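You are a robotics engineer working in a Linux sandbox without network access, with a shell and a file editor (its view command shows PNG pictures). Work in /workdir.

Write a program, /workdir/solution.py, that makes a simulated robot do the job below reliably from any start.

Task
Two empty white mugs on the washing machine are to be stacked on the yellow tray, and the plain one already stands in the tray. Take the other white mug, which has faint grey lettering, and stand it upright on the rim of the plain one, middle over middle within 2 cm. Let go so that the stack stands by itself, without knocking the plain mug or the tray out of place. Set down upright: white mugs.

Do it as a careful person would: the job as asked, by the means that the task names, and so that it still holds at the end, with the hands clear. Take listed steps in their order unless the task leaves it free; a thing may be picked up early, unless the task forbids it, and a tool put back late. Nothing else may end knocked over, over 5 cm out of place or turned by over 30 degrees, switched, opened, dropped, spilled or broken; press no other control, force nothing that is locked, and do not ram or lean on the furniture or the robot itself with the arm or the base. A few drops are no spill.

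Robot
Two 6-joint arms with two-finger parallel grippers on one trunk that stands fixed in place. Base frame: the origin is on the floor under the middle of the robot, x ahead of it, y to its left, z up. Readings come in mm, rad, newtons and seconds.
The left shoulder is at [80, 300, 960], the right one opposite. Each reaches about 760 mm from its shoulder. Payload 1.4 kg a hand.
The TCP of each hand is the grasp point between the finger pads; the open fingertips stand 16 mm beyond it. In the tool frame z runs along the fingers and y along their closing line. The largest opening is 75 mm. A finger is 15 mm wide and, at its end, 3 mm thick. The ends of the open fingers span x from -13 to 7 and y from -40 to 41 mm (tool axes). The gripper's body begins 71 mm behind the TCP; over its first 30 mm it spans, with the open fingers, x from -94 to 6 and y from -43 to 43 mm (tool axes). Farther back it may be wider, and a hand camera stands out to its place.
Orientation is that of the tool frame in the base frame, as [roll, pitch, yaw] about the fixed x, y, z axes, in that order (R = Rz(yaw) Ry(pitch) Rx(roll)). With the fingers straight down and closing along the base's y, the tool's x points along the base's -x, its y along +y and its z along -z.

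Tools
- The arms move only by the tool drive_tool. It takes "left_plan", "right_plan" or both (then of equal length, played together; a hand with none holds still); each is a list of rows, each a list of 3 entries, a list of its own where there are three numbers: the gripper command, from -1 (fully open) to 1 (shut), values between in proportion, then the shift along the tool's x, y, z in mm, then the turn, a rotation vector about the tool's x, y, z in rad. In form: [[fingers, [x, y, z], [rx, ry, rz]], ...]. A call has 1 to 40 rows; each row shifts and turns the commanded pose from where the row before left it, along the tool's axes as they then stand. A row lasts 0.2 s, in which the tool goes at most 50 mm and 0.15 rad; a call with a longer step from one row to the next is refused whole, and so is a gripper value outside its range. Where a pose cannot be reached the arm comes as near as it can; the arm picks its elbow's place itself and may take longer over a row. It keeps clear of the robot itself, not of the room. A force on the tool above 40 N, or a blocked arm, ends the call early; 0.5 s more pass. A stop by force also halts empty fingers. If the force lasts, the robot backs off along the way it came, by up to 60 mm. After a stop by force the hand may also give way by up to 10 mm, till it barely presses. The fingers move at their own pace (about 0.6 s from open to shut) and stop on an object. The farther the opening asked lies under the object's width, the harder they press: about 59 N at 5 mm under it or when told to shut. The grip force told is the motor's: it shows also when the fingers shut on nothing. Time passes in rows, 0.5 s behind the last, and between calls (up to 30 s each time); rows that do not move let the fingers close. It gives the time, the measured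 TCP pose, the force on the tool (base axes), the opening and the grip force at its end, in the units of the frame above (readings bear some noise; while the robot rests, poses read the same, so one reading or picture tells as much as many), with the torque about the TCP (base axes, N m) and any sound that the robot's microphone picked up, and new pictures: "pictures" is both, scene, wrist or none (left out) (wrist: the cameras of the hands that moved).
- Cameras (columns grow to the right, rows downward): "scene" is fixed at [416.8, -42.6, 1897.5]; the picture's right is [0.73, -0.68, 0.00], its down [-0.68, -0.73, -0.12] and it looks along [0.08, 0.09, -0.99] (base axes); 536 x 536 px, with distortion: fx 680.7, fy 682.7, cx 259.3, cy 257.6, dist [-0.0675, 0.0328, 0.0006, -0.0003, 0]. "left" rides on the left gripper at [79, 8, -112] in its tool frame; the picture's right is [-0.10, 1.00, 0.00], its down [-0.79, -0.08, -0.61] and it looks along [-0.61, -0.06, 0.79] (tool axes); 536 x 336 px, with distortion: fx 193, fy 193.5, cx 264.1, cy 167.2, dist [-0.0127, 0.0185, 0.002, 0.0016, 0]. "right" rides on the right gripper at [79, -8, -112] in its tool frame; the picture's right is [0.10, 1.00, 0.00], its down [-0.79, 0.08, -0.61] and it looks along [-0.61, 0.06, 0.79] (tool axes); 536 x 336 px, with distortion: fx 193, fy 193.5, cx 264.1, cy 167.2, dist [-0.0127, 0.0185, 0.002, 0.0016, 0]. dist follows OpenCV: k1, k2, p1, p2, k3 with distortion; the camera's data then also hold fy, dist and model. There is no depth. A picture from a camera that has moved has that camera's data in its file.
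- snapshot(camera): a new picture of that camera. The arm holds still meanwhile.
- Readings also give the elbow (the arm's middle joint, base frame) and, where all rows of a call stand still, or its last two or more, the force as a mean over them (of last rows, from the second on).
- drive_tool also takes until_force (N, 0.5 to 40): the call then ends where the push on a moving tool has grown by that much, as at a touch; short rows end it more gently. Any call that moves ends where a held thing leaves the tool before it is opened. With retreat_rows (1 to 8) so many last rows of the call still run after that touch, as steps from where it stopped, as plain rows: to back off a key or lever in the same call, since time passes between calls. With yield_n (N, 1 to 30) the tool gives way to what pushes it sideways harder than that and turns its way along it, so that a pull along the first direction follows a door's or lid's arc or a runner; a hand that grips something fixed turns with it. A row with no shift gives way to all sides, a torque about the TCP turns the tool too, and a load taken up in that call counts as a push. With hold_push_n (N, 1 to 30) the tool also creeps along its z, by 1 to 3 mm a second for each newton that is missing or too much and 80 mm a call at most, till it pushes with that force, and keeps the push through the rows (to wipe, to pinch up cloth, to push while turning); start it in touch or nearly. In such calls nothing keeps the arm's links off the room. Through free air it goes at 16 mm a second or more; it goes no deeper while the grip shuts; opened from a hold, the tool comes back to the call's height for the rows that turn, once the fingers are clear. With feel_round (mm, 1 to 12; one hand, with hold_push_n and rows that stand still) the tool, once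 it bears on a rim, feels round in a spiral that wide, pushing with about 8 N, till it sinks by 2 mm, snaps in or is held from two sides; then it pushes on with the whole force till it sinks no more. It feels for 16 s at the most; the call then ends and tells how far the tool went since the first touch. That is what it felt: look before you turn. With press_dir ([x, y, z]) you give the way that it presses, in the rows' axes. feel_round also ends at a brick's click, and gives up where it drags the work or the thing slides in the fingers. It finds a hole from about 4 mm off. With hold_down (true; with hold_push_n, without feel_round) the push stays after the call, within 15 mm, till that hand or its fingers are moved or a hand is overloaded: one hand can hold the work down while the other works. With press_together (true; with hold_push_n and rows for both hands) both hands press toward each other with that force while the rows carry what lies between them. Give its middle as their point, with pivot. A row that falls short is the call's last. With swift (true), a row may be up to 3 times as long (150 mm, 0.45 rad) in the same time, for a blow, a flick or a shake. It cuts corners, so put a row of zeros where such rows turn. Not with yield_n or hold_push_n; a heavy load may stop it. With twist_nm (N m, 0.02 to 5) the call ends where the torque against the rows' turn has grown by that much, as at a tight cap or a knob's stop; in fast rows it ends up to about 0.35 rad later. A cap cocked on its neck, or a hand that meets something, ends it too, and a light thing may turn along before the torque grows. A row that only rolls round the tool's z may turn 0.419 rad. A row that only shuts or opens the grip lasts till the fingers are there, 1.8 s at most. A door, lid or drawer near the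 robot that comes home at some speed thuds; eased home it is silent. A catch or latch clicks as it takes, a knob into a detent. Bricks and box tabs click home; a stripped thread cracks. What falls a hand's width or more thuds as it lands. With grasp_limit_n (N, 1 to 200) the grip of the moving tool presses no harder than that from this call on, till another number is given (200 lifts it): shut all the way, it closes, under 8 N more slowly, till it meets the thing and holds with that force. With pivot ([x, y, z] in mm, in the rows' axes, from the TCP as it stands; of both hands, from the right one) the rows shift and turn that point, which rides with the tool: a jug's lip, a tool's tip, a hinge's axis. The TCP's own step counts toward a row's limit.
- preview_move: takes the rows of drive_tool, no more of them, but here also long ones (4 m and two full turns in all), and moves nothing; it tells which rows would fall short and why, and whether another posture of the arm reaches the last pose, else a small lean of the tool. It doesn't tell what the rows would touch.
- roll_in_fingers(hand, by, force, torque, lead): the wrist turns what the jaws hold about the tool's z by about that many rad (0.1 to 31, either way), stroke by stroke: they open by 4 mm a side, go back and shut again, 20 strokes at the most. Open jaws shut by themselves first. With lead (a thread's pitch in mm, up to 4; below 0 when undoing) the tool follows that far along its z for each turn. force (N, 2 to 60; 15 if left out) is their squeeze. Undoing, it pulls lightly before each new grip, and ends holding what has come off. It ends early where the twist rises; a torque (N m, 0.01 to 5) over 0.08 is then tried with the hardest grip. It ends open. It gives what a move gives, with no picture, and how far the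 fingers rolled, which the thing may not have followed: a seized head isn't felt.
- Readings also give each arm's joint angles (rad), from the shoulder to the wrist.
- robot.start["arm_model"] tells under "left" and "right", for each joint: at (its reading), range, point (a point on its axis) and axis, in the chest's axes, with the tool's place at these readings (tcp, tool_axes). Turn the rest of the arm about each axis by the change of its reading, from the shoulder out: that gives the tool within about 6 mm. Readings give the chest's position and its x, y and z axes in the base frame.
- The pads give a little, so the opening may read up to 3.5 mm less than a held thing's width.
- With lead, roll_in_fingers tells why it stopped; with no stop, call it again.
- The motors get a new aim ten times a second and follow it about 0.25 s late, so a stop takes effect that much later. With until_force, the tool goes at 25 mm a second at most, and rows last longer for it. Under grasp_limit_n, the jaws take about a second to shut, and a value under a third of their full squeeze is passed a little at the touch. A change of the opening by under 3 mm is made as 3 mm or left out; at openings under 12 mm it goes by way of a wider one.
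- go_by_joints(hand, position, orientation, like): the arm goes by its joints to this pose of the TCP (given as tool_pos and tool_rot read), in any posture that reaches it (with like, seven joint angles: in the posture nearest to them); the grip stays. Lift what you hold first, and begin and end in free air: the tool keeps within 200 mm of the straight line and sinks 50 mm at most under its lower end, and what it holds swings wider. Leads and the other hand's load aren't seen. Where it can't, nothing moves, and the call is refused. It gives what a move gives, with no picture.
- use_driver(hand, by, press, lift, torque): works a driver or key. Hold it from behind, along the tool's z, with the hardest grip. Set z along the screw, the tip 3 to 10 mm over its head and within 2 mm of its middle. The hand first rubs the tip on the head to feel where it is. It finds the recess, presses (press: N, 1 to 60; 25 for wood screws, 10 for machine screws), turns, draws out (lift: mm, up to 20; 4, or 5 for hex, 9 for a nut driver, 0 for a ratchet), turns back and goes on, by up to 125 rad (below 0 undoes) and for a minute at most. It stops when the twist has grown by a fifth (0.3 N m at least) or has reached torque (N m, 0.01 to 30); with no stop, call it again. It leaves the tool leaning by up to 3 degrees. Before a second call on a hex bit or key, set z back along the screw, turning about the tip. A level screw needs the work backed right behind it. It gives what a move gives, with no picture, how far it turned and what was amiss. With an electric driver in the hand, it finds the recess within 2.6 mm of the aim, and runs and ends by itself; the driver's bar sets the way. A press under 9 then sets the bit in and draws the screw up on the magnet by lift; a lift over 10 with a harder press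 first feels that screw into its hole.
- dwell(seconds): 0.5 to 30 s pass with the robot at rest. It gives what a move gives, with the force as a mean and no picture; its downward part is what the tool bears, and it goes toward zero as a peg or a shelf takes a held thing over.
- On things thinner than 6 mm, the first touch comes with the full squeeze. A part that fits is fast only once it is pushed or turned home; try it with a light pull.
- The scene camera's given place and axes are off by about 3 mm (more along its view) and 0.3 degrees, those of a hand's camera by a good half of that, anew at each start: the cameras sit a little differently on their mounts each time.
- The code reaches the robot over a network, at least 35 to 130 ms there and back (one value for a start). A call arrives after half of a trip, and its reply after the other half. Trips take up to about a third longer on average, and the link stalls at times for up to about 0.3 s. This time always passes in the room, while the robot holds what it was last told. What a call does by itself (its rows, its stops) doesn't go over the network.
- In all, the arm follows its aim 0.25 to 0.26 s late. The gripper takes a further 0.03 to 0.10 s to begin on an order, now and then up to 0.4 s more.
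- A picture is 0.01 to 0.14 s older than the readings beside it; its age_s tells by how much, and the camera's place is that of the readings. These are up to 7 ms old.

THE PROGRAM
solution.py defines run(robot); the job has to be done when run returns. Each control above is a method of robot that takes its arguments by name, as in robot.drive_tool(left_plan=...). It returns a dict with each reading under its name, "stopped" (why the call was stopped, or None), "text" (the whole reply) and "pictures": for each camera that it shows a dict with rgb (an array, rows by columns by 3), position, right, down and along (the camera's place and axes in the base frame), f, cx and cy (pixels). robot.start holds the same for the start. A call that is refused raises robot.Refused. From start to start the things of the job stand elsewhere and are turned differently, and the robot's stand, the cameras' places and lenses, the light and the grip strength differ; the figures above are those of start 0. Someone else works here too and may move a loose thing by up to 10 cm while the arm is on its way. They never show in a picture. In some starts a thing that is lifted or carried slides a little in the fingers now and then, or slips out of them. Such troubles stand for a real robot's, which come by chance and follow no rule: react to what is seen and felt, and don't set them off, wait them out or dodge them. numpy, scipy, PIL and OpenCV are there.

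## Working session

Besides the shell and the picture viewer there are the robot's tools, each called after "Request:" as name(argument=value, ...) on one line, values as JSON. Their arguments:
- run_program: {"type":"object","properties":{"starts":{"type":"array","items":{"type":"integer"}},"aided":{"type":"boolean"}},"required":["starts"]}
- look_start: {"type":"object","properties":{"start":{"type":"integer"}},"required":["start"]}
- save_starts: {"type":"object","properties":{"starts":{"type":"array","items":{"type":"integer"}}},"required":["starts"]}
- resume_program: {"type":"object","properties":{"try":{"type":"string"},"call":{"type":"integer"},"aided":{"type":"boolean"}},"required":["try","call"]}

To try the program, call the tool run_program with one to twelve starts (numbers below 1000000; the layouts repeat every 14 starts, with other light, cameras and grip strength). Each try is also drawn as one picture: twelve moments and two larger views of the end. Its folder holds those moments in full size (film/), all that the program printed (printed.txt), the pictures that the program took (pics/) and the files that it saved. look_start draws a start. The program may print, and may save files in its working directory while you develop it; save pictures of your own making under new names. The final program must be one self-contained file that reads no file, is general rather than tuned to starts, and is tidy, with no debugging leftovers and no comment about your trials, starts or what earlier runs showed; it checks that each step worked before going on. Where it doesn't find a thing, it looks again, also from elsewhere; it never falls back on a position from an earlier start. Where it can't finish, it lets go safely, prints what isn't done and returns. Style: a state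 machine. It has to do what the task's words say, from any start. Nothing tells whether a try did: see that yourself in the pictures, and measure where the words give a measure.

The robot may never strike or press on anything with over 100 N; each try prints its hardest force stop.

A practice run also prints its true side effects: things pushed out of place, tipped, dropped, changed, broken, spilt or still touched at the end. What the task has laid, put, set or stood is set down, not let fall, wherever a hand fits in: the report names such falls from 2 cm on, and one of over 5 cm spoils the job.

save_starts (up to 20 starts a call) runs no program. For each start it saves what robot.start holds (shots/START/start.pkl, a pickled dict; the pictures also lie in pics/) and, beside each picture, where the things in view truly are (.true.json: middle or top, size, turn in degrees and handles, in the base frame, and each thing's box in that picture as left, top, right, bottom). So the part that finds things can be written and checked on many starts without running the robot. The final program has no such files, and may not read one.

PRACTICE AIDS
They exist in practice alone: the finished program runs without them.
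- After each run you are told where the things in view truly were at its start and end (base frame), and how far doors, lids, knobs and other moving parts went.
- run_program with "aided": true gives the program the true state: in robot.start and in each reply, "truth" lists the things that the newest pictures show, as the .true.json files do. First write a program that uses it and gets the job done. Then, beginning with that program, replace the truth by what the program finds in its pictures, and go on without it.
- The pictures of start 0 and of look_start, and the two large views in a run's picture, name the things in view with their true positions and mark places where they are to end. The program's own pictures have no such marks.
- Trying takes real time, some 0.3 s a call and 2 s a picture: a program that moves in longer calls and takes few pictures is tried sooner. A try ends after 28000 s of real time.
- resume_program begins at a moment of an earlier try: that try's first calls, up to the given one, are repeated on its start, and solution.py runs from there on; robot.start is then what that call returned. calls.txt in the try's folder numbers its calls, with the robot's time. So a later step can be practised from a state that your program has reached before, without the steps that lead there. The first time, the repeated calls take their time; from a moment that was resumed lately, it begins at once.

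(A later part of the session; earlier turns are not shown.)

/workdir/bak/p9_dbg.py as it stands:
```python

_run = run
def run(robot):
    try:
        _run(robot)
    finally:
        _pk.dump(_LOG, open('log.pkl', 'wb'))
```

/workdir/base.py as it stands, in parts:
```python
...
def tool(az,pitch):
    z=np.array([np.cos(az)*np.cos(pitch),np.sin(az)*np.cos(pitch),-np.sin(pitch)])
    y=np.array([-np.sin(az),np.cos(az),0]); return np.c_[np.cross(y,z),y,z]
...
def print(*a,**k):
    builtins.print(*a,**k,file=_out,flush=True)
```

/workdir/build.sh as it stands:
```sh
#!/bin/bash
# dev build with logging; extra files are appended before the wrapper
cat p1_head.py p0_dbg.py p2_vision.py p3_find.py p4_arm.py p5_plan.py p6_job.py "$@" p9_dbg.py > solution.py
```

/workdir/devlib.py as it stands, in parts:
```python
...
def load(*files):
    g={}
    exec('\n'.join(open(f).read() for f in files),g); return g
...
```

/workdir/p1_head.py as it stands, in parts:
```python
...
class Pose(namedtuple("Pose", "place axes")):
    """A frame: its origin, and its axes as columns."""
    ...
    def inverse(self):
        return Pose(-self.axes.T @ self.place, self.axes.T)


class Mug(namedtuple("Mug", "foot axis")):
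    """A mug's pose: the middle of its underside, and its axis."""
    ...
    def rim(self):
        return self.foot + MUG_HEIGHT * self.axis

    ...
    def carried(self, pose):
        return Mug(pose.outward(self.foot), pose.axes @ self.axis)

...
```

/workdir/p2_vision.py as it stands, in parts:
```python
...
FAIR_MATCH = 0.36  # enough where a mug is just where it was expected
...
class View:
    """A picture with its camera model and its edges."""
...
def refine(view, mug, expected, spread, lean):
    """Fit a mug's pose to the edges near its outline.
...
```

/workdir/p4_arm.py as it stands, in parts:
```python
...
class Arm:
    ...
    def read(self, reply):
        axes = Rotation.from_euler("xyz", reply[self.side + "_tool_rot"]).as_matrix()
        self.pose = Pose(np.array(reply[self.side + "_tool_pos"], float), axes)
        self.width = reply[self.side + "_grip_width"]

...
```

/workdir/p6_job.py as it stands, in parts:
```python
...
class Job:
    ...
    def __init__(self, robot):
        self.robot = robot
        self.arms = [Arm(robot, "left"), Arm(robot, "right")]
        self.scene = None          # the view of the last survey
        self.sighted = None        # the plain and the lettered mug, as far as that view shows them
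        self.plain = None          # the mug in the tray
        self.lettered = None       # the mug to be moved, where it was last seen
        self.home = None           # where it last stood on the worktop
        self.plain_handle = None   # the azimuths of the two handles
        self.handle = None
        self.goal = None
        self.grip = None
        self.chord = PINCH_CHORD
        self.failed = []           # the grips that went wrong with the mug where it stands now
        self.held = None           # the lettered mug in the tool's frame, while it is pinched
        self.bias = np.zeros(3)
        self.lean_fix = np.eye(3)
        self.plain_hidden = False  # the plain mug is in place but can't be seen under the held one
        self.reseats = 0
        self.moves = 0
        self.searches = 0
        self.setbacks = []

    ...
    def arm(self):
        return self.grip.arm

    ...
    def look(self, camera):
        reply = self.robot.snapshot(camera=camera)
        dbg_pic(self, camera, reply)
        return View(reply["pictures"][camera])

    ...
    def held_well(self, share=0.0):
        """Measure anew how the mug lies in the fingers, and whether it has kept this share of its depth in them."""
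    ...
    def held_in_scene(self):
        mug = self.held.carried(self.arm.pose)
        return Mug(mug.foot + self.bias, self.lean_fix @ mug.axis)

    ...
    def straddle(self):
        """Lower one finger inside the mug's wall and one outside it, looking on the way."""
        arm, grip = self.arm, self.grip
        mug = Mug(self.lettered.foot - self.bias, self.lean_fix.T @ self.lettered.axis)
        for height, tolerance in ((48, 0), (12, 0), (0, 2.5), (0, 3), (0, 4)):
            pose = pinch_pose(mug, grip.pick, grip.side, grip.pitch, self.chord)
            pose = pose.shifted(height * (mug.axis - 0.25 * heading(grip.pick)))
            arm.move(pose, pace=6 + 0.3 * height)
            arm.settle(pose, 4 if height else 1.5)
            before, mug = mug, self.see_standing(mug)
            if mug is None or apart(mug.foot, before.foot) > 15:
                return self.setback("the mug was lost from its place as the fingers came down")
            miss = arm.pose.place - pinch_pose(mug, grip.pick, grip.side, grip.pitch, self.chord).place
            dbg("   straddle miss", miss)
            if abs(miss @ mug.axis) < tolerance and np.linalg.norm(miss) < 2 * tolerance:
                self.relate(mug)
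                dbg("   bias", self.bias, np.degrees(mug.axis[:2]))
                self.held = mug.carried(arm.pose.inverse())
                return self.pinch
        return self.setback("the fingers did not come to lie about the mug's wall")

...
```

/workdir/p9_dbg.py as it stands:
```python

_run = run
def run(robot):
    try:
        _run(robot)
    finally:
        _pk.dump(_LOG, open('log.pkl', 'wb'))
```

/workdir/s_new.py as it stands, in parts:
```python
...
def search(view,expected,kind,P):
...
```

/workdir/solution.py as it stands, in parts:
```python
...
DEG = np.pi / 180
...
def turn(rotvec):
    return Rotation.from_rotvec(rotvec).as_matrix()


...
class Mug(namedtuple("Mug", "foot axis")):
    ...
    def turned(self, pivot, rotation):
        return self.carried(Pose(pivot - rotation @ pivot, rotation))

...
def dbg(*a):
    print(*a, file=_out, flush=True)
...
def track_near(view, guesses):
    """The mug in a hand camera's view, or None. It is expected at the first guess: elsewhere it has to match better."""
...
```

```bash
cd /workdir && awk '/STATE pinch/{p=1} p' runs/034_start78/out.txt | cut -c1-215 | sed -n 1,75p
```

```text
STATE pinch
   mv l 30.9 [ 534.4 -119.5  975.5] lag [ 1.5  0.3 10.8] [ 0.2 -1.5  0. ] F [ 2.5 -1.1 -0.4] w 6.5 slack 45  
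   pic 6 left  wrapp [530 -138 851] yaw 5 tilt 1 plain [550 80 854] yaw 0 tilt 0
   fit hand [ 524.2 -166.3  892. ] d [ 3.5 -5.9 -0.7] lean [-5.3  8.6] match 0.46 seen 0.92
   held [  0.1 -38.2   9.6] [-2.1  1.3] depth 8.7
STATE lift
   mv l 34.6 [ 533.9 -121.2 1039.2] lag [ 7.8 -2.6 23.1] [-0.1 -4.3  0.1] F [-9.   0.5 -5.8] w 6.5 slack 20  
   pic 7 left  wrapp [531 -139 913] yaw 5 tilt 2 plain [550 80 854] yaw 0 tilt 0
   fit hand [ 525.  -167.6  957.6] d [-0.2  1.1  1.6] lean [-6.8  8.9] match 0.48 seen 0.95
   held [ -0.8 -38.   11.4] [-2.4  1. ] depth 10.8
STATE carry
   mv l 38.5 [ 523.7 -115.2 1071.6] lag [ 8.6 -1.7 62.9] [ -0.5 -10.5   0.4] F [-0.6 -1.2 -0.8] w 6.5 slack 20 stopped in row 6 (left hand): the arm was blocked; the commanded pose is now the measured one ['stops so
   mv l 42.3 [ 530.5 -121.9 1098.4] lag [-0.9 -1.2 26.1] [-0.5 -3.3  0.1] F [ 9.2 -0.1  0.5] w 6.5 slack 26  ['stops so far: 1']
   pic 8 left  wrapp [535 -148 970] yaw 4 tilt 10 plain [550 80 854] yaw 0 tilt 0
   fit hand [ 518.9 -166.2 1007.7] d [-13.2   8.7 -12.7] lean [-3.7  6.1] match 0.53 seen 0.77
   held [  2.4 -38.6   2.4] [10.6 -0.4] depth 3.1
SETBACK the mug slid too far in the fingers as it was raised
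STATE put_back
   mv l 46.3 [ 527.5 -118.6  995.9] lag [ 6.2  2.3 50.2] [-1.3 -8.4  0.4] F [-0.8 -0.5 -1.3] w 6.5 slack 72 stopped in row 5 (left hand): the arm was blocked; the commanded pose is now the measured one ['stops so fa
   mv l 50.2 [ 526.1 -114.5  991.8] lag [10.   0.2 44.3] [-1.  -7.2  0.4] F [ 0.5 -0.9 -1.9] w 6.5 slack 76 stopped in row 14 (left hand): the arm was blocked; the commanded pose is now the measured one ['stops so f
STATE lower
   mv l 51.8 [ 534.7 -121.   987.5] lag [0.2 0.5 1.3] [-0.4 -0.6  0.2] F [ 0.9 -0.1 -1.2] w 6.5 slack 83  ['stops so far: 3']
   lost 0.0 gap 7.6
   mv l 53.3 [ 535.  -121.5  983.7] lag [-0.2  1.3  2.1] [-0.5 -0.7  0.4] F [-0.1 -1.2 -0.7] w 6.5 slack 86 stopped in row 2 (left hand): the arm was blocked; the commanded pose is now the measured one ['stops so fa
SETBACK the arm halted (stopped in row 2 (left hand): the arm was blocked; the commanded pose is now the measured one)
STATE put_back
   mv l 54.3 [ 535.2 -121.4  983.9] lag [-0.5  0.5 -0.3] [-0.1 -0.   0.1] F [1.1 0.1 0.4] w 6.5 slack 85  ['stops so far: 4']
STATE lower
   mv l 55.3 [ 535.3 -121.3  983.8] lag [-0.9  0.9 -3.2] [-0.   0.   0.1] F [ 5.3 -1.   2.4] w 6.5 slack 86  ['stops so far: 4']
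   lost -10.1 gap 3.9
   mv l 56.3 [ 535.5 -121.8  983.6] lag [-1.8  1.5 -6. ] [ 0.   0.6 -0.1] F [ 5.2 -0.1  3.3] w 6.5 slack 87  ['stops so far: 4']
   lost -7.3 gap 3.7
   mv l 57.4 [ 535.6 -121.8  983.4] lag [-2.9  2.  -8.8] [ 0.1  1.2 -0. ] F [ 4.4 -0.5  2.9] w 6.5 slack 88  ['stops so far: 4']
   lost -4.5 gap 3.5
   mv l 58.4 [ 535.7 -121.   983.1] lag [ -3.4   1.9 -11.5] [ 0.3  1.9 -0.1] F [ 0.3 -1.4  1.5] w 6.5 slack 87  ['stops so far: 4']
   lost -1.8 gap 3.2
   mv l 59.4 [ 535.8 -121.   982.8] lag [ -4.1   1.7 -14.2] [ 0.5  2.6 -0. ] F [ 0.4 -0.9  0.7] w 6.5 slack 87  ['stops so far: 4']
   lost 0.9 gap 2.9
   mv l 60.4 [ 535.6 -121.1  982.7] lag [ -4.6   1.7 -17.1] [ 0.6  3.2 -0.1] F [0.2 0.1 1.6] w 6.5 slack 86  ['stops so far: 4']
   lost 3.8 gap 2.8
   mv l 61.4 [ 534.8 -120.5  982.1] lag [ -4.2   1.8 -19.5] [ 0.8  3.2 -0.1] F [-4.3 -0.2  0.5] w 6.5 slack 85  ['stops so far: 4']
   lost 6.2 gap 2.2
   mv l 62.4 [ 534.6 -120.7  981.3] lag [ -3.7   2.2 -21.7] [ 0.9  3.1 -0.1] F [-8.   0.7  0.8] w 6.5 slack 86  ['stops so far: 4']
   lost 8.4 gap 1.4
   mv l 63.5 [ 535.2 -120.4  981.1] lag [ -3.5   2.  -24.5] [ 1.   3.  -0.1] F [-2.1 -1.4  3.7] w 6.5 slack 87  ['stops so far: 4']
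   lost 11.2 gap 1.2
STATE release
   mv l 65.1 [ 536.1 -119.8  980.1] lag [ -3.8   1.  -23.5] [0.5 2.9 0.1] F [-2.1  0.1  3. ] w 44.5 slack 87  ['stops so far: 4']
STATE withdraw
   mv l 67.5 [ 493.7  -90.4 1022.7] lag [-1.8 -1.1  3.8] [ 0.5 -0.3 -0.4] F [5.7 0.1 1.4] w 44.5 slack 103  ['stops so far: 4']
   mv l 71.1 [ 306.6  328.3 1009.5] lag [ 1.6  0.2 -0.6] [ 0.   0.  -0.1] F [-1.6 -1.2 -1.6] w 44.5 slack 157  ['stops so far: 4']
STATE survey
   pic 9 scene  wrapp [539 -145 850] yaw 18 tilt 0 plain [550 80 854] yaw 0 tilt 0
   survey [550.3  85.1 850. ] [ 539.4 -142.2  850. ]
STATE plan
   plan handle 21 [ 499.4 -142.2  850. ] right -1 [56.  13.6 -5.2]
STATE approach
   mv r 76.3 [ 506.7 -191.  1007.4] lag [-2.7  2.2  1.4] [ 0.2 -0.4  0.4] F [ 2.6 -0.5  1.8] w 44.1 slack 81  ['stops so far: 4']
   pic 10 right  wrapp [539 -145 850] yaw 18 tilt 0 plain [550 80 854] yaw 0 tilt 0
   fit hand [ 536.5 -143.7  848.9] d [-2.9 -1.6 -1.2] lean [ 0.4 -0.9] match 0.66 seen 1.00
STATE straddle
   mv r 78.4 [ 533.1 -184.5  973.7] lag [2.  1.6 0.9] [ 0.4 -0.6  0.3] F [-4.1 -0.  -2. ] w 44.1 slack 76  ['stops so far: 4']
   pic 11 right  wrapp [539 -145 850] yaw 18 tilt 0 plain [550 80 854] yaw 0 tilt 0
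   fit hand [ 536.5 -146.4  848.2] d [-0.1 -2.6 -0.7] lean [ 1.2 -0.7] match 0.56 seen 1.00
   straddle miss [-17.   -1.9  49.2]
   mv r 80.8 [ 550.3 -182.6  942.6] lag [-0.9  1.5 -5.2] [0.3 0.6 0.4] F [0.2 1.1 1.1] w 44.1 slack 80  ['stops so far: 4']
   mv r 82.1 [ 548.1 -183.3  934. ] lag [-1.6  1.5 -2.7] [0.2 0.4 0.4] F [-2.5  1.  -0.2] w 44.1 slack 80  ['stops so far: 4']
   pic 12 right  wrapp [539 -145 850] yaw 18 tilt 0 plain [550 80 854] yaw 0 tilt 0
   fit hand [ 537.2 -147.1  848. ] d [ 0.7 -0.7 -0.2] lean [ 1.1 -0.7] match 0.53 seen 1.00
   straddle miss [-2.6  0.1  9.7]
   mv r 83.9 [ 551.  -182.9  927.3] lag [-2.1  1.1 -5.7] [0.1 0.3 0.5] F [-0.3  0.1  1.7] w 44.1 slack 83  ['stops so far: 4']
   mv r 84.9 [ 550.2 -183.8  923.3] lag [-1.5  1.3 -4.7] [0.1 0.  0.3] F [-0.5  0.1  1.7] w 44.1 slack 86  ['stops so far: 4']
   pic 13 right  wrapp [539 -145 850] yaw 18 tilt 0 plain [550 80 854] yaw 0 tilt 0
   fit hand [ 537.2 -147.2  848.5] d [ 0.1 -0.1  0.5] lean [ 0.8 -1. ] match 0.51 seen 1.00
   straddle miss [-0.1  0.  -1.4]
```

```bash
cd /workdir && awk '/STATE pinch/{p=1} p' runs/034_start148/out.txt | cut -c1-215 | grep -v "lost " | sed -n 1,45p; ls runs/034_start78/pics | head -30
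```

```text
STATE pinch
   mv l 30.5 [ 538.6 -125.1  975.6] lag [-0.5  3.3 -7.5] [0.1 0.6 0.2] F [-0.1 -1.1  1.5] w 6.4 slack 41  
   pic 5 left  wrapp [533 -146 852] yaw 10 tilt 3 plain [550 80 854] yaw 0 tilt 0
   fit hand [ 526.7 -173.   892.6] d [ 0.8 -6.4 -0.3] lean [-4. 10.] match 0.60 seen 0.92
   held [  0.2 -37.    9.4] [-1.3  2.2] depth 7.9
STATE lift
   mv l 33.1 [ 537.1 -121.7 1021.6] lag [ 8.5 -1.3 22.5] [-0.4 -4.1  0.1] F [-14.   -0.3  -6.1] w 6.3 slack 20  
   pic 6 left  wrapp [530 -141 895] yaw 10 tilt 1 plain [550 80 854] yaw 0 tilt 0
   fit hand [ 524.  -167.4  936.9] d [-0.9  0.9 -1. ] lean [-3.8  8.2] match 0.52 seen 0.89
   held [ -0.3 -37.9   8.6] [-0.8  1.5] depth 7.7
STATE carry
   mv l 36.3 [ 526.7 -114.  1073.9] lag [ 8.5 -2.1 61.8] [ -0.7 -10.2   0.1] F [ 0.2 -0.7 -2.4] w 6.3 slack 16 stopped in row 7 (left hand): the arm was blocked; the commanded pose is now the measured one ['stops so
   mv l 40.1 [ 533.9 -120.4 1098.5] lag [-1.1 -2.1 27.2] [-0.7 -3.6  0. ] F [11.   0.4  2.1] w 6.3 slack 22  ['stops so far: 1']
   pic 7 left  wrapp [537 -147 969] yaw 9 tilt 10 plain [550 80 854] yaw 0 tilt 0
   fit hand [ 524.2 -167.4 1010.9] d [-8.5  6.  -6.3] lean [-5.2  9. ] match 0.55 seen 0.80
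   held [  1.4 -37.2   4.9] [7.1 1.1] depth 4.3
   mv l 43.6 [ 527.8 -113.9 1090.5] lag [ 5.4 -2.7 51. ] [-1.  -7.9  0.1] F [-1.2  0.6 -2.6] w 6.3 slack 20 stopped in row 3 (left hand): the arm was blocked; the commanded pose is now the measured one ['stops so fa
   mv l 47.0 [ 532.8 -120.5 1105.7] lag [-2.7 -1.1 25.8] [-0.5 -3.2  0. ] F [13.6 -0.2  1.5] w 6.3 slack 26  ['stops so far: 2']
   pic 8 left  wrapp [537 -149 977] yaw 9 tilt 12 plain [550 80 854] yaw 0 tilt 0
   fit hand [ 523.4 -169.4 1019. ] d [-1.5  0.4 -0.2] lean [-6.2 10.6] match 0.56 seen 0.80
   held [ -0.2 -37.3   5.1] [7.  1.2] depth 4.2
   mv l 49.9 [ 554.8  101.1 1114.9] lag [ 0.  -0.9 25.1] [ 1.6 -2.3 -0.9] F [ 5.6 -0.1  0. ] w 6.3 slack 87  ['stops so far: 2']
STATE align
   pic 9 left  wrapp [554 61 994] yaw 11 tilt 13 plain [550 80 854] yaw 0 tilt 0
   fit hand [ 557.7   43.  1037.9] d [13.1 -7.4  8.6] lean [-12.9  17. ] match 0.55 seen 0.92
   held [  0.8 -36.1   9.3] [-2.4  2.5] depth 7.6
   pic 10 scene  wrapp [554 61 994] yaw 11 tilt 13 plain [550 80 854] yaw 0 tilt 0
   fit above [560.   52.7 996.2] d [ -2.1 -19.5   0.1] lean [-6.5 11.2] match 0.70 seen 0.97
   off goal [  9.4 -29.5  45.2] bias [  2.3   9.7 -41.7]
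   fit below [550.4  82.3 854. ] d [-0.3  0.1  0. ] lean [ 0. -0.] match 0.83 seen 0.46
   mv l 54.1 [ 552.   115.3 1114.7] lag [ 3.6 -0.4 11.8] [ 1.8 -0.3 -0.4] F [-3.1  0.1 -5.2] w 6.3 slack 54  ['stops so far: 2']
   pic 11 left  wrapp [544 85 992] yaw 9 tilt 2 plain [550 80 854] yaw 0 tilt 0
   fit hand [ 548.1   72.2 1028.2] d [ 0.8  0.3 -0.4] lean [-8.1  6.2] match 0.52 seen 0.92
   held [  2.4 -37.    8.9] [-1.7  1.6] depth 7.8
   pic 12 scene  wrapp [544 85 992] yaw 9 tilt 2 plain [550 80 854] yaw 0 tilt 0
   fit above [547.8  86.8 986.6] d [-2.7  4.9  0.1] lean [-1.6  1.1] match 0.67 seen 0.70
   off goal [-2.9  4.6 35.6] bias [ -0.3  14.6 -41.7]
   fit below [550.3  82.1 854. ] d [-0.3 -0.2  0. ] lean [ 0. -0.] match 0.80 seen 0.34
STATE lower
   mv l 56.5 [ 558.   109.2 1112. ] lag [ 2.7 -0.5 11.5] [ 1.4 -0.2 -0.5] F [-12.2   0.8  -9.3] w 6.3 slack 44  ['stops so far: 2']
   mv l 57.5 [ 558.2  108.8 1112.7] lag [ 1.4 -0.3  7.8] [ 1.1  0.  -0.5] F [-0.1 -0.1  0.1] w 6.3 slack 46  ['stops so far: 2']
   mv l 58.5 [ 557.6  109.1 1105.8] lag [ 0.9 -0.1 11.7] [ 1.2 -0.6 -0.6] F [ 1.4  0.6 -1.2] w 6.3 slack 48  ['stops so far: 2']
   mv l 59.5 [ 557.9  108.5 1092.8] lag [-0.2  0.5 21.7] [ 1.3 -1.9 -0.7] F [6.5 0.4 0.2] w 6.3 slack 54  ['stops so far: 2']
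   mv l 60.7 [ 557.4  108.8 1089.6] lag [-0.7  1.  21.9] [ 1.4 -2.  -0.7] F [ 5.7  1.  -0.2] w 6.3 slack 62  ['stops so far: 2']
   mv l 61.7 [ 557.   109.7 1086.7] lag [-0.5  0.8 21.8] [ 1.5 -2.1 -0.7] F [ 6.6 -2.   0. ] w 6.3 slack 64  ['stops so far: 2']
000_left.json
000_left.png
000_right.json
000_right.png
000_scene.json
000_scene.png
003_scene.json
003_scene.png
006_left.json
006_left.png
011_left.json
011_left.png
013_left.json
013_left.png
015_left.json
015_left.png
021_left.json
021_left.png
024_left.json
024_left.png
026_left.json
026_left.png
030_left.json
030_left.png
053_scene.json
053_scene.png
055_right.json
055_right.png
058_right.json
058_right.png
```

```bash
cd /workdir && cat runs/034_start78/calls.txt | sed -n 22,34p | cut -c1-200; python3 - <<'E'
import json,numpy as np,cv2,pickle
from scipy.spatial.transform import Rotation as R
ims=[]
for n in ('024','026','030'):
    j=json.load(open(f'runs/034_start78/pics/{n}_left.json'))
    print(n,{k:j[k] for k in j if k in('position','along','down','age_s')})
    ims.append(cv2.imread(f'runs/034_start78/pics/{n}_left.png'))
cv2.imwrite('/tmp/cmp.png',np.vstack(ims))
L=pickle.load(open('runs/034_start78/log.pkl','rb'))
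e=L[8]; print(type(e), e.keys() if hasattr(e,'keys') else len(e))
E
cat p0_dbg.py | head -70
```

```text
22 34.8 s snapshot
23 38.5 s drive_tool
24 42.3 s drive_tool
25 42.4 s snapshot
26 46.3 s drive_tool
27 50.2 s drive_tool
28 51.8 s drive_tool
29 53.3 s drive_tool
30 54.3 s drive_tool
31 55.3 s drive_tool
32 56.3 s drive_tool
33 57.4 s drive_tool
34 58.4 s drive_tool
024 {'position': [418.4, -46.3, 968.2], 'down': [-0.0899, 0.0351, 0.9953], 'along': [0.8418, -0.5314, 0.0948], 'age_s': 0.026}
026 {'position': [418.2, -48.1, 1028.9], 'down': [-0.1107, 0.0454, 0.9928], 'along': [0.8376, -0.5336, 0.1178], 'age_s': 0.029}
030 {'position': [417.8, -50.1, 1067.0], 'down': [-0.2395, 0.1261, 0.9627], 'along': [0.811, -0.5192, 0.2698], 'age_s': 0.049}
<class 'dict'> dict_keys(['cam', 'pic', 'truth', 'state', 'fits', 'arms', 'bias'])
import pickle as _pk, sys as _sys
np.set_printoptions(precision=1, suppress=True, linewidth=200)
_out = open('out.txt', 'w'); _LOG = []; _TR = [None]
def dbg(*a):
    print(*a, file=_out, flush=True)
def dbg_move(arm, r, aim):
    az = azimuth_of(arm.pose.place - arm.base); B = slanted(az, 0)[:, ::-1] * [1, 1, -1]
    dbg('   mv', arm.side[0], r['t'], arm.pose.place, 'lag', (aim.place - arm.pose.place) @ B, np.degrees(rotvec(aim.axes @ arm.pose.axes.T)) @ B,
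        'F', np.array(r[arm.side + '_force']) @ B, 'w', arm.width, 'slack %.0f' % arm.slack(aim), r['stopped'] or '',
        [l for l in r['text'].split('\n') if not l.startswith(('t:', 'left_', 'right_', 'chest', 'left joints', 'right joints')) and l != r['stopped']] or '')
def dbg_pic(job, cam, r):
    st = _sys._getframe(1)
    while st.f_back.f_code.co_name != 'run': st = st.f_back
    _LOG.append(dict(cam=cam, pic=r['pictures'][cam], truth=r.get('truth'), state=st.f_code.co_name, fits=[],
                     arms={a.side: (tuple(a.pose), a.width) for a in job.arms}, bias=job.bias.copy()))
    s = ''
    for t in r.get('truth') or []:
        if 'mug' in t['name']:
            a = np.radians(t['yaw'] - 90)
            s += ' %s [%.0f %.0f %.0f] yaw %.0f tilt %.0f' % (t['name'][:5], t['centre'][0] - 17 * np.cos(a), t['centre'][1] - 17 * np.sin(a), t['centre'][2] - 48.3, t['yaw'] - 90, t['tilt'])
    dbg('   pic', len(_LOG) - 1, cam, s)
def dbg_fit(tag, fit, exp):
    _LOG[-1]['fits'].append((tag, tuple(fit.mug), tuple(exp), fit.match, fit.seen))
    dbg('   fit', tag, fit.mug.foot, 'd', fit.mug.foot - exp.foot, 'lean', np.degrees(fit.mug.axis[:2]), 'match %.2f seen %.2f' % (fit.match, fit.seen))
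```

View /tmp/cmp.png

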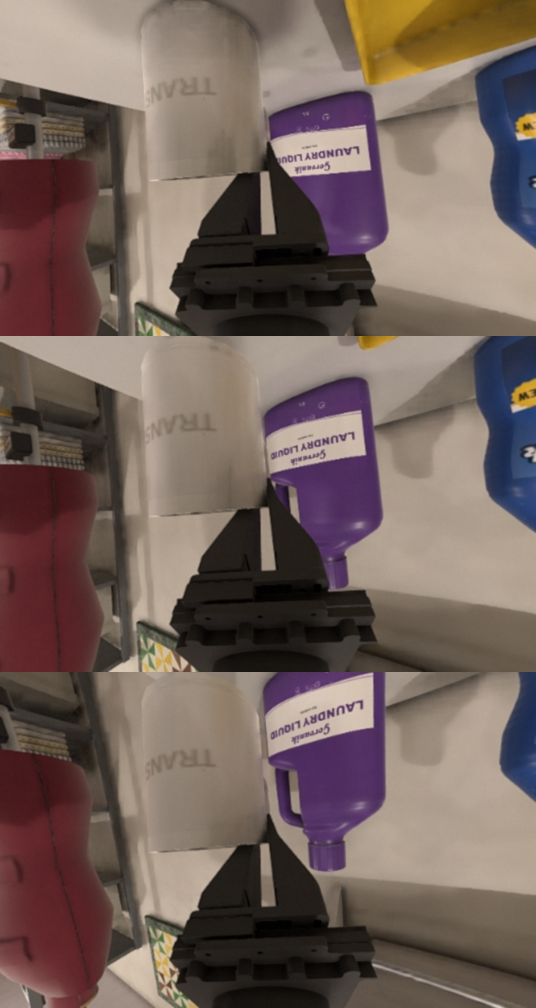

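```bash
cd /workdir && cat > st9.py <<'E'
import glob,re,sys
import numpy as np
n=0; same=0
for f in sorted(glob.glob('runs/0*/out.txt')):
    if int(f[5:8])<24: continue
    L=open(f).read().split('\n'); prev=None; w=0; st=''; seq=[]
    def flush():
        global n,same
        for i in range(1,len(seq)):
            a,b=seq[i-1],seq[i]
            dl=np.hypot(b[2]-a[2],b[3]-a[3]); dd=b[1]-a[1]; dw=b[4]-a[4]
            if a[0]=='pinch': continue
            n+=1
            big=dl>4 or abs(dd)>3
            if abs(dw)<0.25: same+=1
            if big:
                print(f[5:17],'%-6s dlean %5.1f ddepth %5.1f dw %4.1f'%(b[0],dl,dd,dw),'SAMEW' if abs(dw)<0.25 else '     ',' '.join('%s%.0f/%.0f%s'%(s[0][0],s[1],s[2],'*' if s is b else '') for s in seq))
    for l in L:
        if l.startswith('STATE'):
            st=l[6:]
            if st=='pinch': flush(); seq=[]
        m=re.search(r' w ([\d.]+)',l)
        if m: w=float(m.group(1))
        if l.strip().startswith('held'):
            lean=[float(x) for x in re.findall(r'\[([^\]]*)\]',l)[1].split()]
            seq.append((st,float(l.split('depth')[-1]),lean[0],lean[1],w))
    flush()
print(n,same)
E
python3 st9.py; grep -n "def held_well" -A20 p6_job.py; grep -n "def track_near" -A22 p2_vision.py p3_find.py
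```

```text
024_start57/ align  dlean   1.4 ddepth   3.2 dw  0.0 SAMEW p10/-1 l10/-1 c10/-1 a11/-2 a14/-1* l9/-0
024_start57/ lower  dlean   0.4 ddepth  -5.0 dw -0.4       p10/-1 l10/-1 c10/-1 a11/-2 a14/-1 l9/-0*
024_start61/ carry  dlean   2.2 ddepth  -3.1 dw -0.6       p7/0 l7/-1 c4/1* a5/-3 a5/-2 l4/-0
024_start62/ lower  dlean   1.3 ddepth   3.5 dw  0.0 SAMEW p11/0 l11/-0 c14/-0 a11/-1 a11/0 l14/-1*
024_start67/ align  dlean   5.9 ddepth  -4.7 dw -1.4       p8/-1 l9/-3 c8/-3 a4/-8* a4/-9 l1/-13 a2/-14 a2/-15 a2/-15 l-2/-17 a-6/-19 a-7/-20
024_start67/ lower  dlean   4.8 ddepth  -3.2 dw -0.2 SAMEW p8/-1 l9/-3 c8/-3 a4/-8 a4/-9 l1/-13* a2/-14 a2/-15 a2/-15 l-2/-17 a-6/-19 a-7/-20
024_start67/ lower  dlean   1.5 ddepth  -3.3 dw -0.5       p8/-1 l9/-3 c8/-3 a4/-8 a4/-9 l1/-13 a2/-14 a2/-15 a2/-15 l-2/-17* a-6/-19 a-7/-20
024_start67/ align  dlean   2.5 ddepth  -4.8 dw -0.7       p8/-1 l9/-3 c8/-3 a4/-8 a4/-9 l1/-13 a2/-14 a2/-15 a2/-15 l-2/-17 a-6/-19* a-7/-20
024_start67/ align  dlean   0.2 ddepth   4.3 dw  0.0 SAMEW p10/-1 l10/-1 c10/-1 a14/-1* a11/-1 l10/-1
024_start67/ align  dlean   0.1 ddepth  -3.9 dw  0.0 SAMEW p10/-1 l10/-1 c10/-1 a14/-1 a11/-1* l10/-1
025_start58/ align  dlean   1.2 ddepth  -3.6 dw -1.0       p21/-0 l21/-2 a21/-1 a17/-2*
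026_start11/ carry  dlean   0.1 ddepth  -3.9 dw -0.6       p4/-1 l6/-3 c2/-3* a2/-3 a2/-3 l2/-3
026_start4/o align  dlean   2.6 ddepth  -6.8 dw  0.0 SAMEW p20/-0 l19/-1 c18/-4 a16/-6 a16/-6 l16/-6 a16/-6 a17/-6 l17/-6 a16/-6 a17/-6 l17/-5 a10/-8*
026_start67/ align  dlean   2.7 ddepth  -3.1 dw -0.5       p8/-1 l8/-2 c9/-4 a6/-7* a5/-7 l6/-7
027_start74/ align  dlean   3.5 ddepth  -7.3 dw -0.9       p14/-0 l14/-2 c12/-4 a5/-8* a5/-8 f4/-8 a5/-8 a5/-8 l5/-8
028_start84/ align  dlean   5.2 ddepth  -1.6 dw -1.4       p7/0 l6/0 c7/-0 a5/-6* a5/-5 a5/-5 a5/-5
028_start84/ align  dlean   5.5 ddepth  -2.8 dw -1.0       p5/-0 l5/-1 c5/-0 a2/-6* a3/-6 l3/-6
031_start142 align  dlean   5.8 ddepth  -2.6 dw -0.7       p15/-1 l14/-1 c15/-1 a12/-7* a13/-8 l13/-8
031_start57/ align  dlean   5.7 ddepth  -1.5 dw -2.0       p4/0 l4/0 c4/-0 a2/-6* a3/-7 a3/-8 l3/-7
033_start140 carry  dlean   4.4 ddepth  -0.3 dw -0.4       p5/-0 l5/-1 c5/-5* a2/-7 a2/-7 l2/-7
033_start140 align  dlean   2.1 ddepth  -3.1 dw -0.6       p5/-0 l5/-1 c5/-5 a2/-7* a2/-7 l2/-7
033_start156 align  dlean   4.5 ddepth  -1.5 dw -0.6       p17/-1 l17/-1 c17/-1 a16/-6* a17/-7 l16/-12
033_start156 lower  dlean   4.5 ddepth  -1.1 dw -1.0       p17/-1 l17/-1 c17/-1 a16/-6 a17/-7 l16/-12*
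033_start87/ align  dlean   4.3 ddepth   2.1 dw  0.0 SAMEW p12/-1 l12/-0 c11/2 a13/-2* a12/-3 l11/-0
034_start148 carry  dlean   7.9 ddepth  -3.4 dw  0.0 SAMEW p8/-1 l8/-1 c4/7* c4/7 a8/-2 a8/-2 l7/1
034_start148 align  dlean   9.5 ddepth   3.4 dw  0.0 SAMEW p8/-1 l8/-1 c4/7 c4/7 a8/-2* a8/-2 l7/1
034_start78/ carry  dlean  13.1 ddepth  -7.7 dw  0.0 SAMEW p9/-2 l11/-2 c3/11*
475 438
117:    def held_well(self, share=0.0):
118-        """Measure anew how the mug lies in the fingers, and whether it has kept this share of its depth in them."""
119-        tool = self.arm.pose
120-        least = share * (self.held.rim @ self.held.axis)
121-        guesses = [self.held.carried(tool).turned(tool.place, turn(angle * DEG * tool.axes[:, 1]))
122-                   for angle in (0, -9, 9, -18, 18)]
123-        mug = track_near(self.look(self.arm.side), guesses)
124-        if mug is None:
125-            return False
126-        self.held = mug.carried(self.arm.pose.inverse())
127-        self.lettered = self.held_in_scene()
128-        dbg("   held", slanted(0, self.grip.pitch) @ self.held.rim, np.degrees(slanted(0, self.grip.pitch) @ self.held.axis)[:2], "depth %.1f" % (self.held.rim @ self.held.axis))
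129-        return self.held.rim @ self.held.axis > least and self.arm.width > 2
130-
131-    def held_in_scene(self):
132-        mug = self.held.carried(self.arm.pose)
133-        return Mug(mug.foot + self.bias, self.lean_fix @ mug.axis)
134-
135-    def see_held_from_above(self, scene, reach, lean):
136-        """Correct the arm's readings by where the scene camera sees the held mug."""
137-        expected = self.held_in_scene()
p3_find.py:51:def track_near(view, guesses):
p3_find.py-52-    """The mug in a hand camera's view, or None. It is expected at the first guess: elsewhere it has to match better."""
p3_find.py-53-    expected = guesses[0]
p3_find.py-54-
p3_find.py-55-    def merit(fit):
p3_find.py-56-        surprise = max(np.linalg.norm(fit.mug.foot - expected.foot), np.linalg.norm(fit.mug.rim - expected.rim))
p3_find.py-57-        return fit.match - (GOOD_MATCH - FAIR_MATCH) * np.clip(surprise / 8 - 1, 0, 1)
p3_find.py-58-
p3_find.py-59-    best = track(view, expected, 8, (10, 10, 10), 0.06, (-0.035, 0, 0.035), (-8, 0, 8))
p3_find.py-60-    for guess in guesses:
p3_find.py-61-        if merit(best) > CLEAR_MATCH:
p3_find.py-62-            break
p3_find.py-63-        wide = track(view, guess, 26, (20, 20, 20), 0.12, (-0.07, 0, 0.07), np.linspace(-22, 22, 5))
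p3_find.py-64-        best = max(best, wide, key=merit)
p3_find.py-65-    dbg_fit("hand", best, expected)
p3_find.py-66-    return best.mug if merit(best) > FAIR_MATCH else None
p3_find.py-67-
p3_find.py-68-
p3_find.py-69-def looks_like_mug(view, mug):
p3_find.py-70-    """Whether the rim is pale and, seen from above, the inside much darker or, from aside, the wall without colour."""
p3_find.py-71-    frame = facing(mug, view.eye)
p3_find.py-72-    rim = view.project(frame.outward(0.5 * (MUG_RADIUS + MUG_BORE) * circle(24) + MUG_HEIGHT * UP))
p3_find.py-73-    rim = rim[view.shows(rim)]
```

```bash
cd /workdir && cat devlib.py | head -30; cat > t_held.py <<'E'
import glob,pickle,sys,numpy as np
from multiprocessing import Pool
src=''.join(l for f in ('p1_head.py','p2_vision.py','p3_find.py','p4_arm.py') for l in open(f) if not l.strip().startswith('dbg'))
exec(src)
def one(f):
    try: L=pickle.load(open(f,'rb'))
    except Exception: return []
    held=None; w0=None; out=[]; seq=[]
    for e in L:
        if e['cam']=='scene' or not e['fits']: continue
        if e['state'] in('approach','straddle','look_around'): held=None; continue
        pose,w=e['arms'][e['cam']]; tool=Pose(*pose)
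        tag,old,exp,match,seen=e['fits'][0]
        old=Mug(*old).carried(tool.inverse())
        if e['state']=='pinch' or held is None:
            if seq: out.append(seq)
            held=old; w0=w; seq=[('p',old,old,match,match,w)]; continue
        view=View(e['pic']); expected=held.carried(tool)
        fit=refine(view,expected,expected,(2,2,2),0.02)
        tight=abs(w-w0)<0.15
        held=fit.mug.carried(tool.inverse()) if tight and fit.match>FAIR_MATCH else old
        w0=w
        seq.append((e['state'][0]+('' if not tight else '=' if fit.match>FAIR_MATCH else '!'),old,held,match,fit.match,w))
    if seq: out.append(seq)
    res=[]
    for seq in out:
        dif=max(max(np.linalg.norm(o.foot-h.foot),np.linalg.norm(o.rim-h.rim)) for _,o,h,*_ in seq)
        bang=any('!' in s[0] for s in seq)
        a0=seq[0][1].axis
        lean=lambda m: np.degrees(np.cross(a0,m.axis)[1])
        res.append((dif,bang,f[5:17],' '.join('%s %.0f/%.0f>%.0f/%.0f(%.2f>%.2f)'%(s,o.rim@o.axis,lean(o),h.rim@h.axis,lean(h),m,m2) for s,o,h,m,m2,w in seq)))
    return res
if __name__=='__main__':
    fs=[f for f in sorted(glob.glob('runs/0*/log.pkl')) if int(f[5:8])>=27]
    with Pool(4) as p: R=sum(p.map(one,fs),[])
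    print(len(R), 'differ>4:',sum(r[0]>4 for r in R),'tight fail:',sum(r[1] for r in R))
    for r in R:
        if r[0]>4.5 or r[1]: print('%.0f'%r[0],r[2],r[3])
E
python3 t_held.py
```

```text
import pickle,json,cv2,numpy as np,glob,time
from mont import mont
np.set_printoptions(precision=1,suppress=True,linewidth=200)
def load(*files):
    g={}
    exec('\n'.join(open(f).read() for f in files),g); return g
def tmug(things,name,g):
    t=[t for t in things if t['name']==name]
    if not t: return None
    t=t[0];a=np.radians(t['yaw']-90)
    return g['Mug'](np.array([t['centre'][0]-17*np.cos(a),t['centre'][1]-17*np.sin(a),t['centre'][2]-48.3]),g['UP'])
def overlay(g,view,mugs,z=4,size=None,flip=False):
    im=cv2.resize(view.rgb[:,:,::-1],None,fx=z,fy=z,interpolation=cv2.INTER_CUBIC)
    h=cv2.resize(view.hidden,None,fx=z,fy=z,interpolation=cv2.INTER_NEAREST)>0
    im[h]=(im[h]*0.75+[50,0,0]).astype(np.uint8)
    P=[]
    for m,col in zip(mugs,[(0,255,0),(0,0,255),(255,255,0),(255,0,255)]):
        sh=g['outline'](m,view.eye);px,n=g['draw'](view,m,sh);P.append(px)
        for p,nn in zip(px,n):
            q=(p+.5)*z-.5
            cv2.circle(im,(int(q[0]),int(q[1])),1 if z<4 else 2,col,-1)
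    if size:
        c=(P[0].min(0)+P[0].max(0))/2*z
        im=cv2.getRectSubPix(im,(size[0]*z,size[1]*z),tuple(map(float,c)))
    return im[::-1,::-1].copy() if flip else im
122 differ>4: 12 tight fail: 3
7 027_start73/ p 10/0>10/0(0.52>0.52) l= 10/2>11/-0(0.53>0.49) c= 11/0>11/0(0.52>0.49) a= 10/-1>11/-0(0.57>0.47) a= 11/-1>10/0(0.55>0.49) l= 11/-1>10/0(0.57>0.49)
7 028_start73/ p 14/0>14/0(0.56>0.56) l= 12/1>13/0(0.56>0.42) c= 12/3>13/0(0.49>0.36)
0 028_start76/ p 20/0>20/0(0.54>0.54) l! 19/2>19/2(0.39>0.34)
5 028_start78/ p 8/0>8/0(0.53>0.53) l= 10/-3>8/0(0.49>0.48) c= 8/0>8/1(0.54>0.45) a 7/2>7/2(0.48>0.48) a= 9/-2>7/1(0.57>0.50) a= 9/-2>7/1(0.54>0.47) l= 9/-1>8/1(0.62>0.54)
5 029_start92/ p 10/0>10/0(0.41>0.41) l= 8/-2>9/0(0.46>0.43) c= 8/-2>9/0(0.48>0.46) a= 7/0>9/0(0.48>0.41) a= 7/0>9/-0(0.46>0.42) l= 7/1>9/-0(0.48>0.39)
4 030_start122 p 10/0>10/0(0.49>0.49) l 10/-2>10/-2(0.44>0.42) c! 11/-0>11/-0(0.38>0.26) a= 10/-0>10/0(0.46>0.37) a! 10/-2>10/-2(0.50>0.36) l= 10/-0>10/-2(0.40>0.39)
8 030_start133 p 18/0>18/0(0.54>0.54) l= 18/-1>19/-0(0.42>0.39) c= 18/-0>19/-0(0.52>0.50) a= 18/-1>18/-1(0.56>0.56) a= 18/-0>18/-1(0.56>0.55) l= 18/-0>19/-1(0.48>0.49)
3 031_start82/ p 18/0>18/0(0.40>0.40) l= 19/-1>18/-1(0.42>0.41) c! 18/1>18/1(0.38>0.36) a 18/-3>18/-3(0.43>0.35) a= 18/-3>18/-3(0.46>0.45) l 18/-5>18/-5(0.49>0.48)
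5 032_start156 p 17/0>17/0(0.44>0.44) l 16/-4>16/-4(0.42>0.29) c= 15/-3>15/-3(0.45>0.45) a= 17/-4>16/-2(0.51>0.46) a= 17/-4>15/-2(0.57>0.48) l= 17/-4>16/-2(0.54>0.54)
15 034_start148 p 8/0>8/0(0.60>0.60) l= 8/0>8/-0(0.52>0.51) c= 4/8>8/-0(0.55>0.50) c= 4/8>8/-0(0.56>0.48) a= 8/-1>8/-1(0.55>0.55) a= 8/-0>8/-0(0.52>0.52) l= 7/2>8/-1(0.50>0.41)
20 034_start78/ p 9/0>9/0(0.46>0.46) l= 11/-0>10/-1(0.48>0.47) c= 3/13>11/-0(0.53>0.45)
```

```bash
cd /workdir && python3 - <<'E'
s=open('p6_job.py').read()
old=s[s.index("    def held_well(self, share=0.0):"):s.index('        dbg("   held"')]
new='''    def held_well(self, share=0.0):
        """Measure anew how the mug lies in the fingers, and whether it has kept this share of its depth in them.

        A slide narrows the pinch, so while that stays as wide the mug is looked for in place first.
        """
        tool, view = self.arm.pose, self.look(self.arm.side)
        least = share * (self.held.rim @ self.held.axis)
        expected = self.held.carried(tool)
        mug, match, _ = refine(view, expected, expected, (2, 2, 2), 0.02)
        if abs(self.arm.width - self.held_width) > 0.15 or match < FAIR_MATCH:
            swings = [turn(angle * DEG * tool.axes[:, 1]) for angle in (0, -9, 9, -18, 18)]
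            mug = track_near(view, [expected.turned(tool.place, swing) for swing in swings])
        if mug is None:
            return False
        self.held, self.held_width = mug.carried(tool.inverse()), self.arm.width
        self.lettered = self.held_in_scene()
'''
s=s.replace(old,new)
old='''        self.held = None           # the lettered mug in the tool's frame, while it is pinched
'''
new=old+'''        self.held_width = None     # the fingers' opening when that was measured
'''
assert old in s
s=s.replace(old,new)
old='''                self.held = mug.carried(arm.pose.inverse())
'''
assert old in s
s=s.replace(old,'''                self.held, self.held_width = mug.carried(arm.pose.inverse()), arm.width
''')
open('p6_job.py','w').write(s)
E
./build.sh; python3 -c "import ast; ast.parse(open('solution.py').read())"; awk 'length>120' solution.py | grep -v dbg | cut -c1-150; grep -n "\.seen\|seen)" p*.py | grep -v dbg
```

```text
        [l for l in r['text'].split('\n') if not l.startswith(('t:', 'left_', 'right_', 'chest', 'left joints', 'right joints')) and l != r['stopped']
            s += ' %s [%.0f %.0f %.0f] yaw %.0f tilt %.0f' % (t['name'][:5], t['centre'][0] - 17 * np.cos(a), t['centre'][1] - 17 * np.sin(a), t['cent
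        parts.append((edge + np.outer(z, UP), np.tile(-sign * UP, (count, 1)), np.full(count, ANY_EDGE), np.ones(count)))
            if apart(self.pose.place, pose.place) < 2 * tolerance and abs(self.pose.place[2] - pose.place[2]) < tolerance:
            shown = self.scene.without(arm.solids(pose.shifted(CLEARANCE * UP), 7)).shows(pixels).mean() if watched else 1
            below = track(self.scene.without([mug_solid(top, 3)]), upright(top.foot, TRAY_FLOOR_Z), 28, (30, 30, 0.3), 0.002)
p6_job.py:256:                self.note_mugs(plain, lettered, handle_direction(*seen))
```

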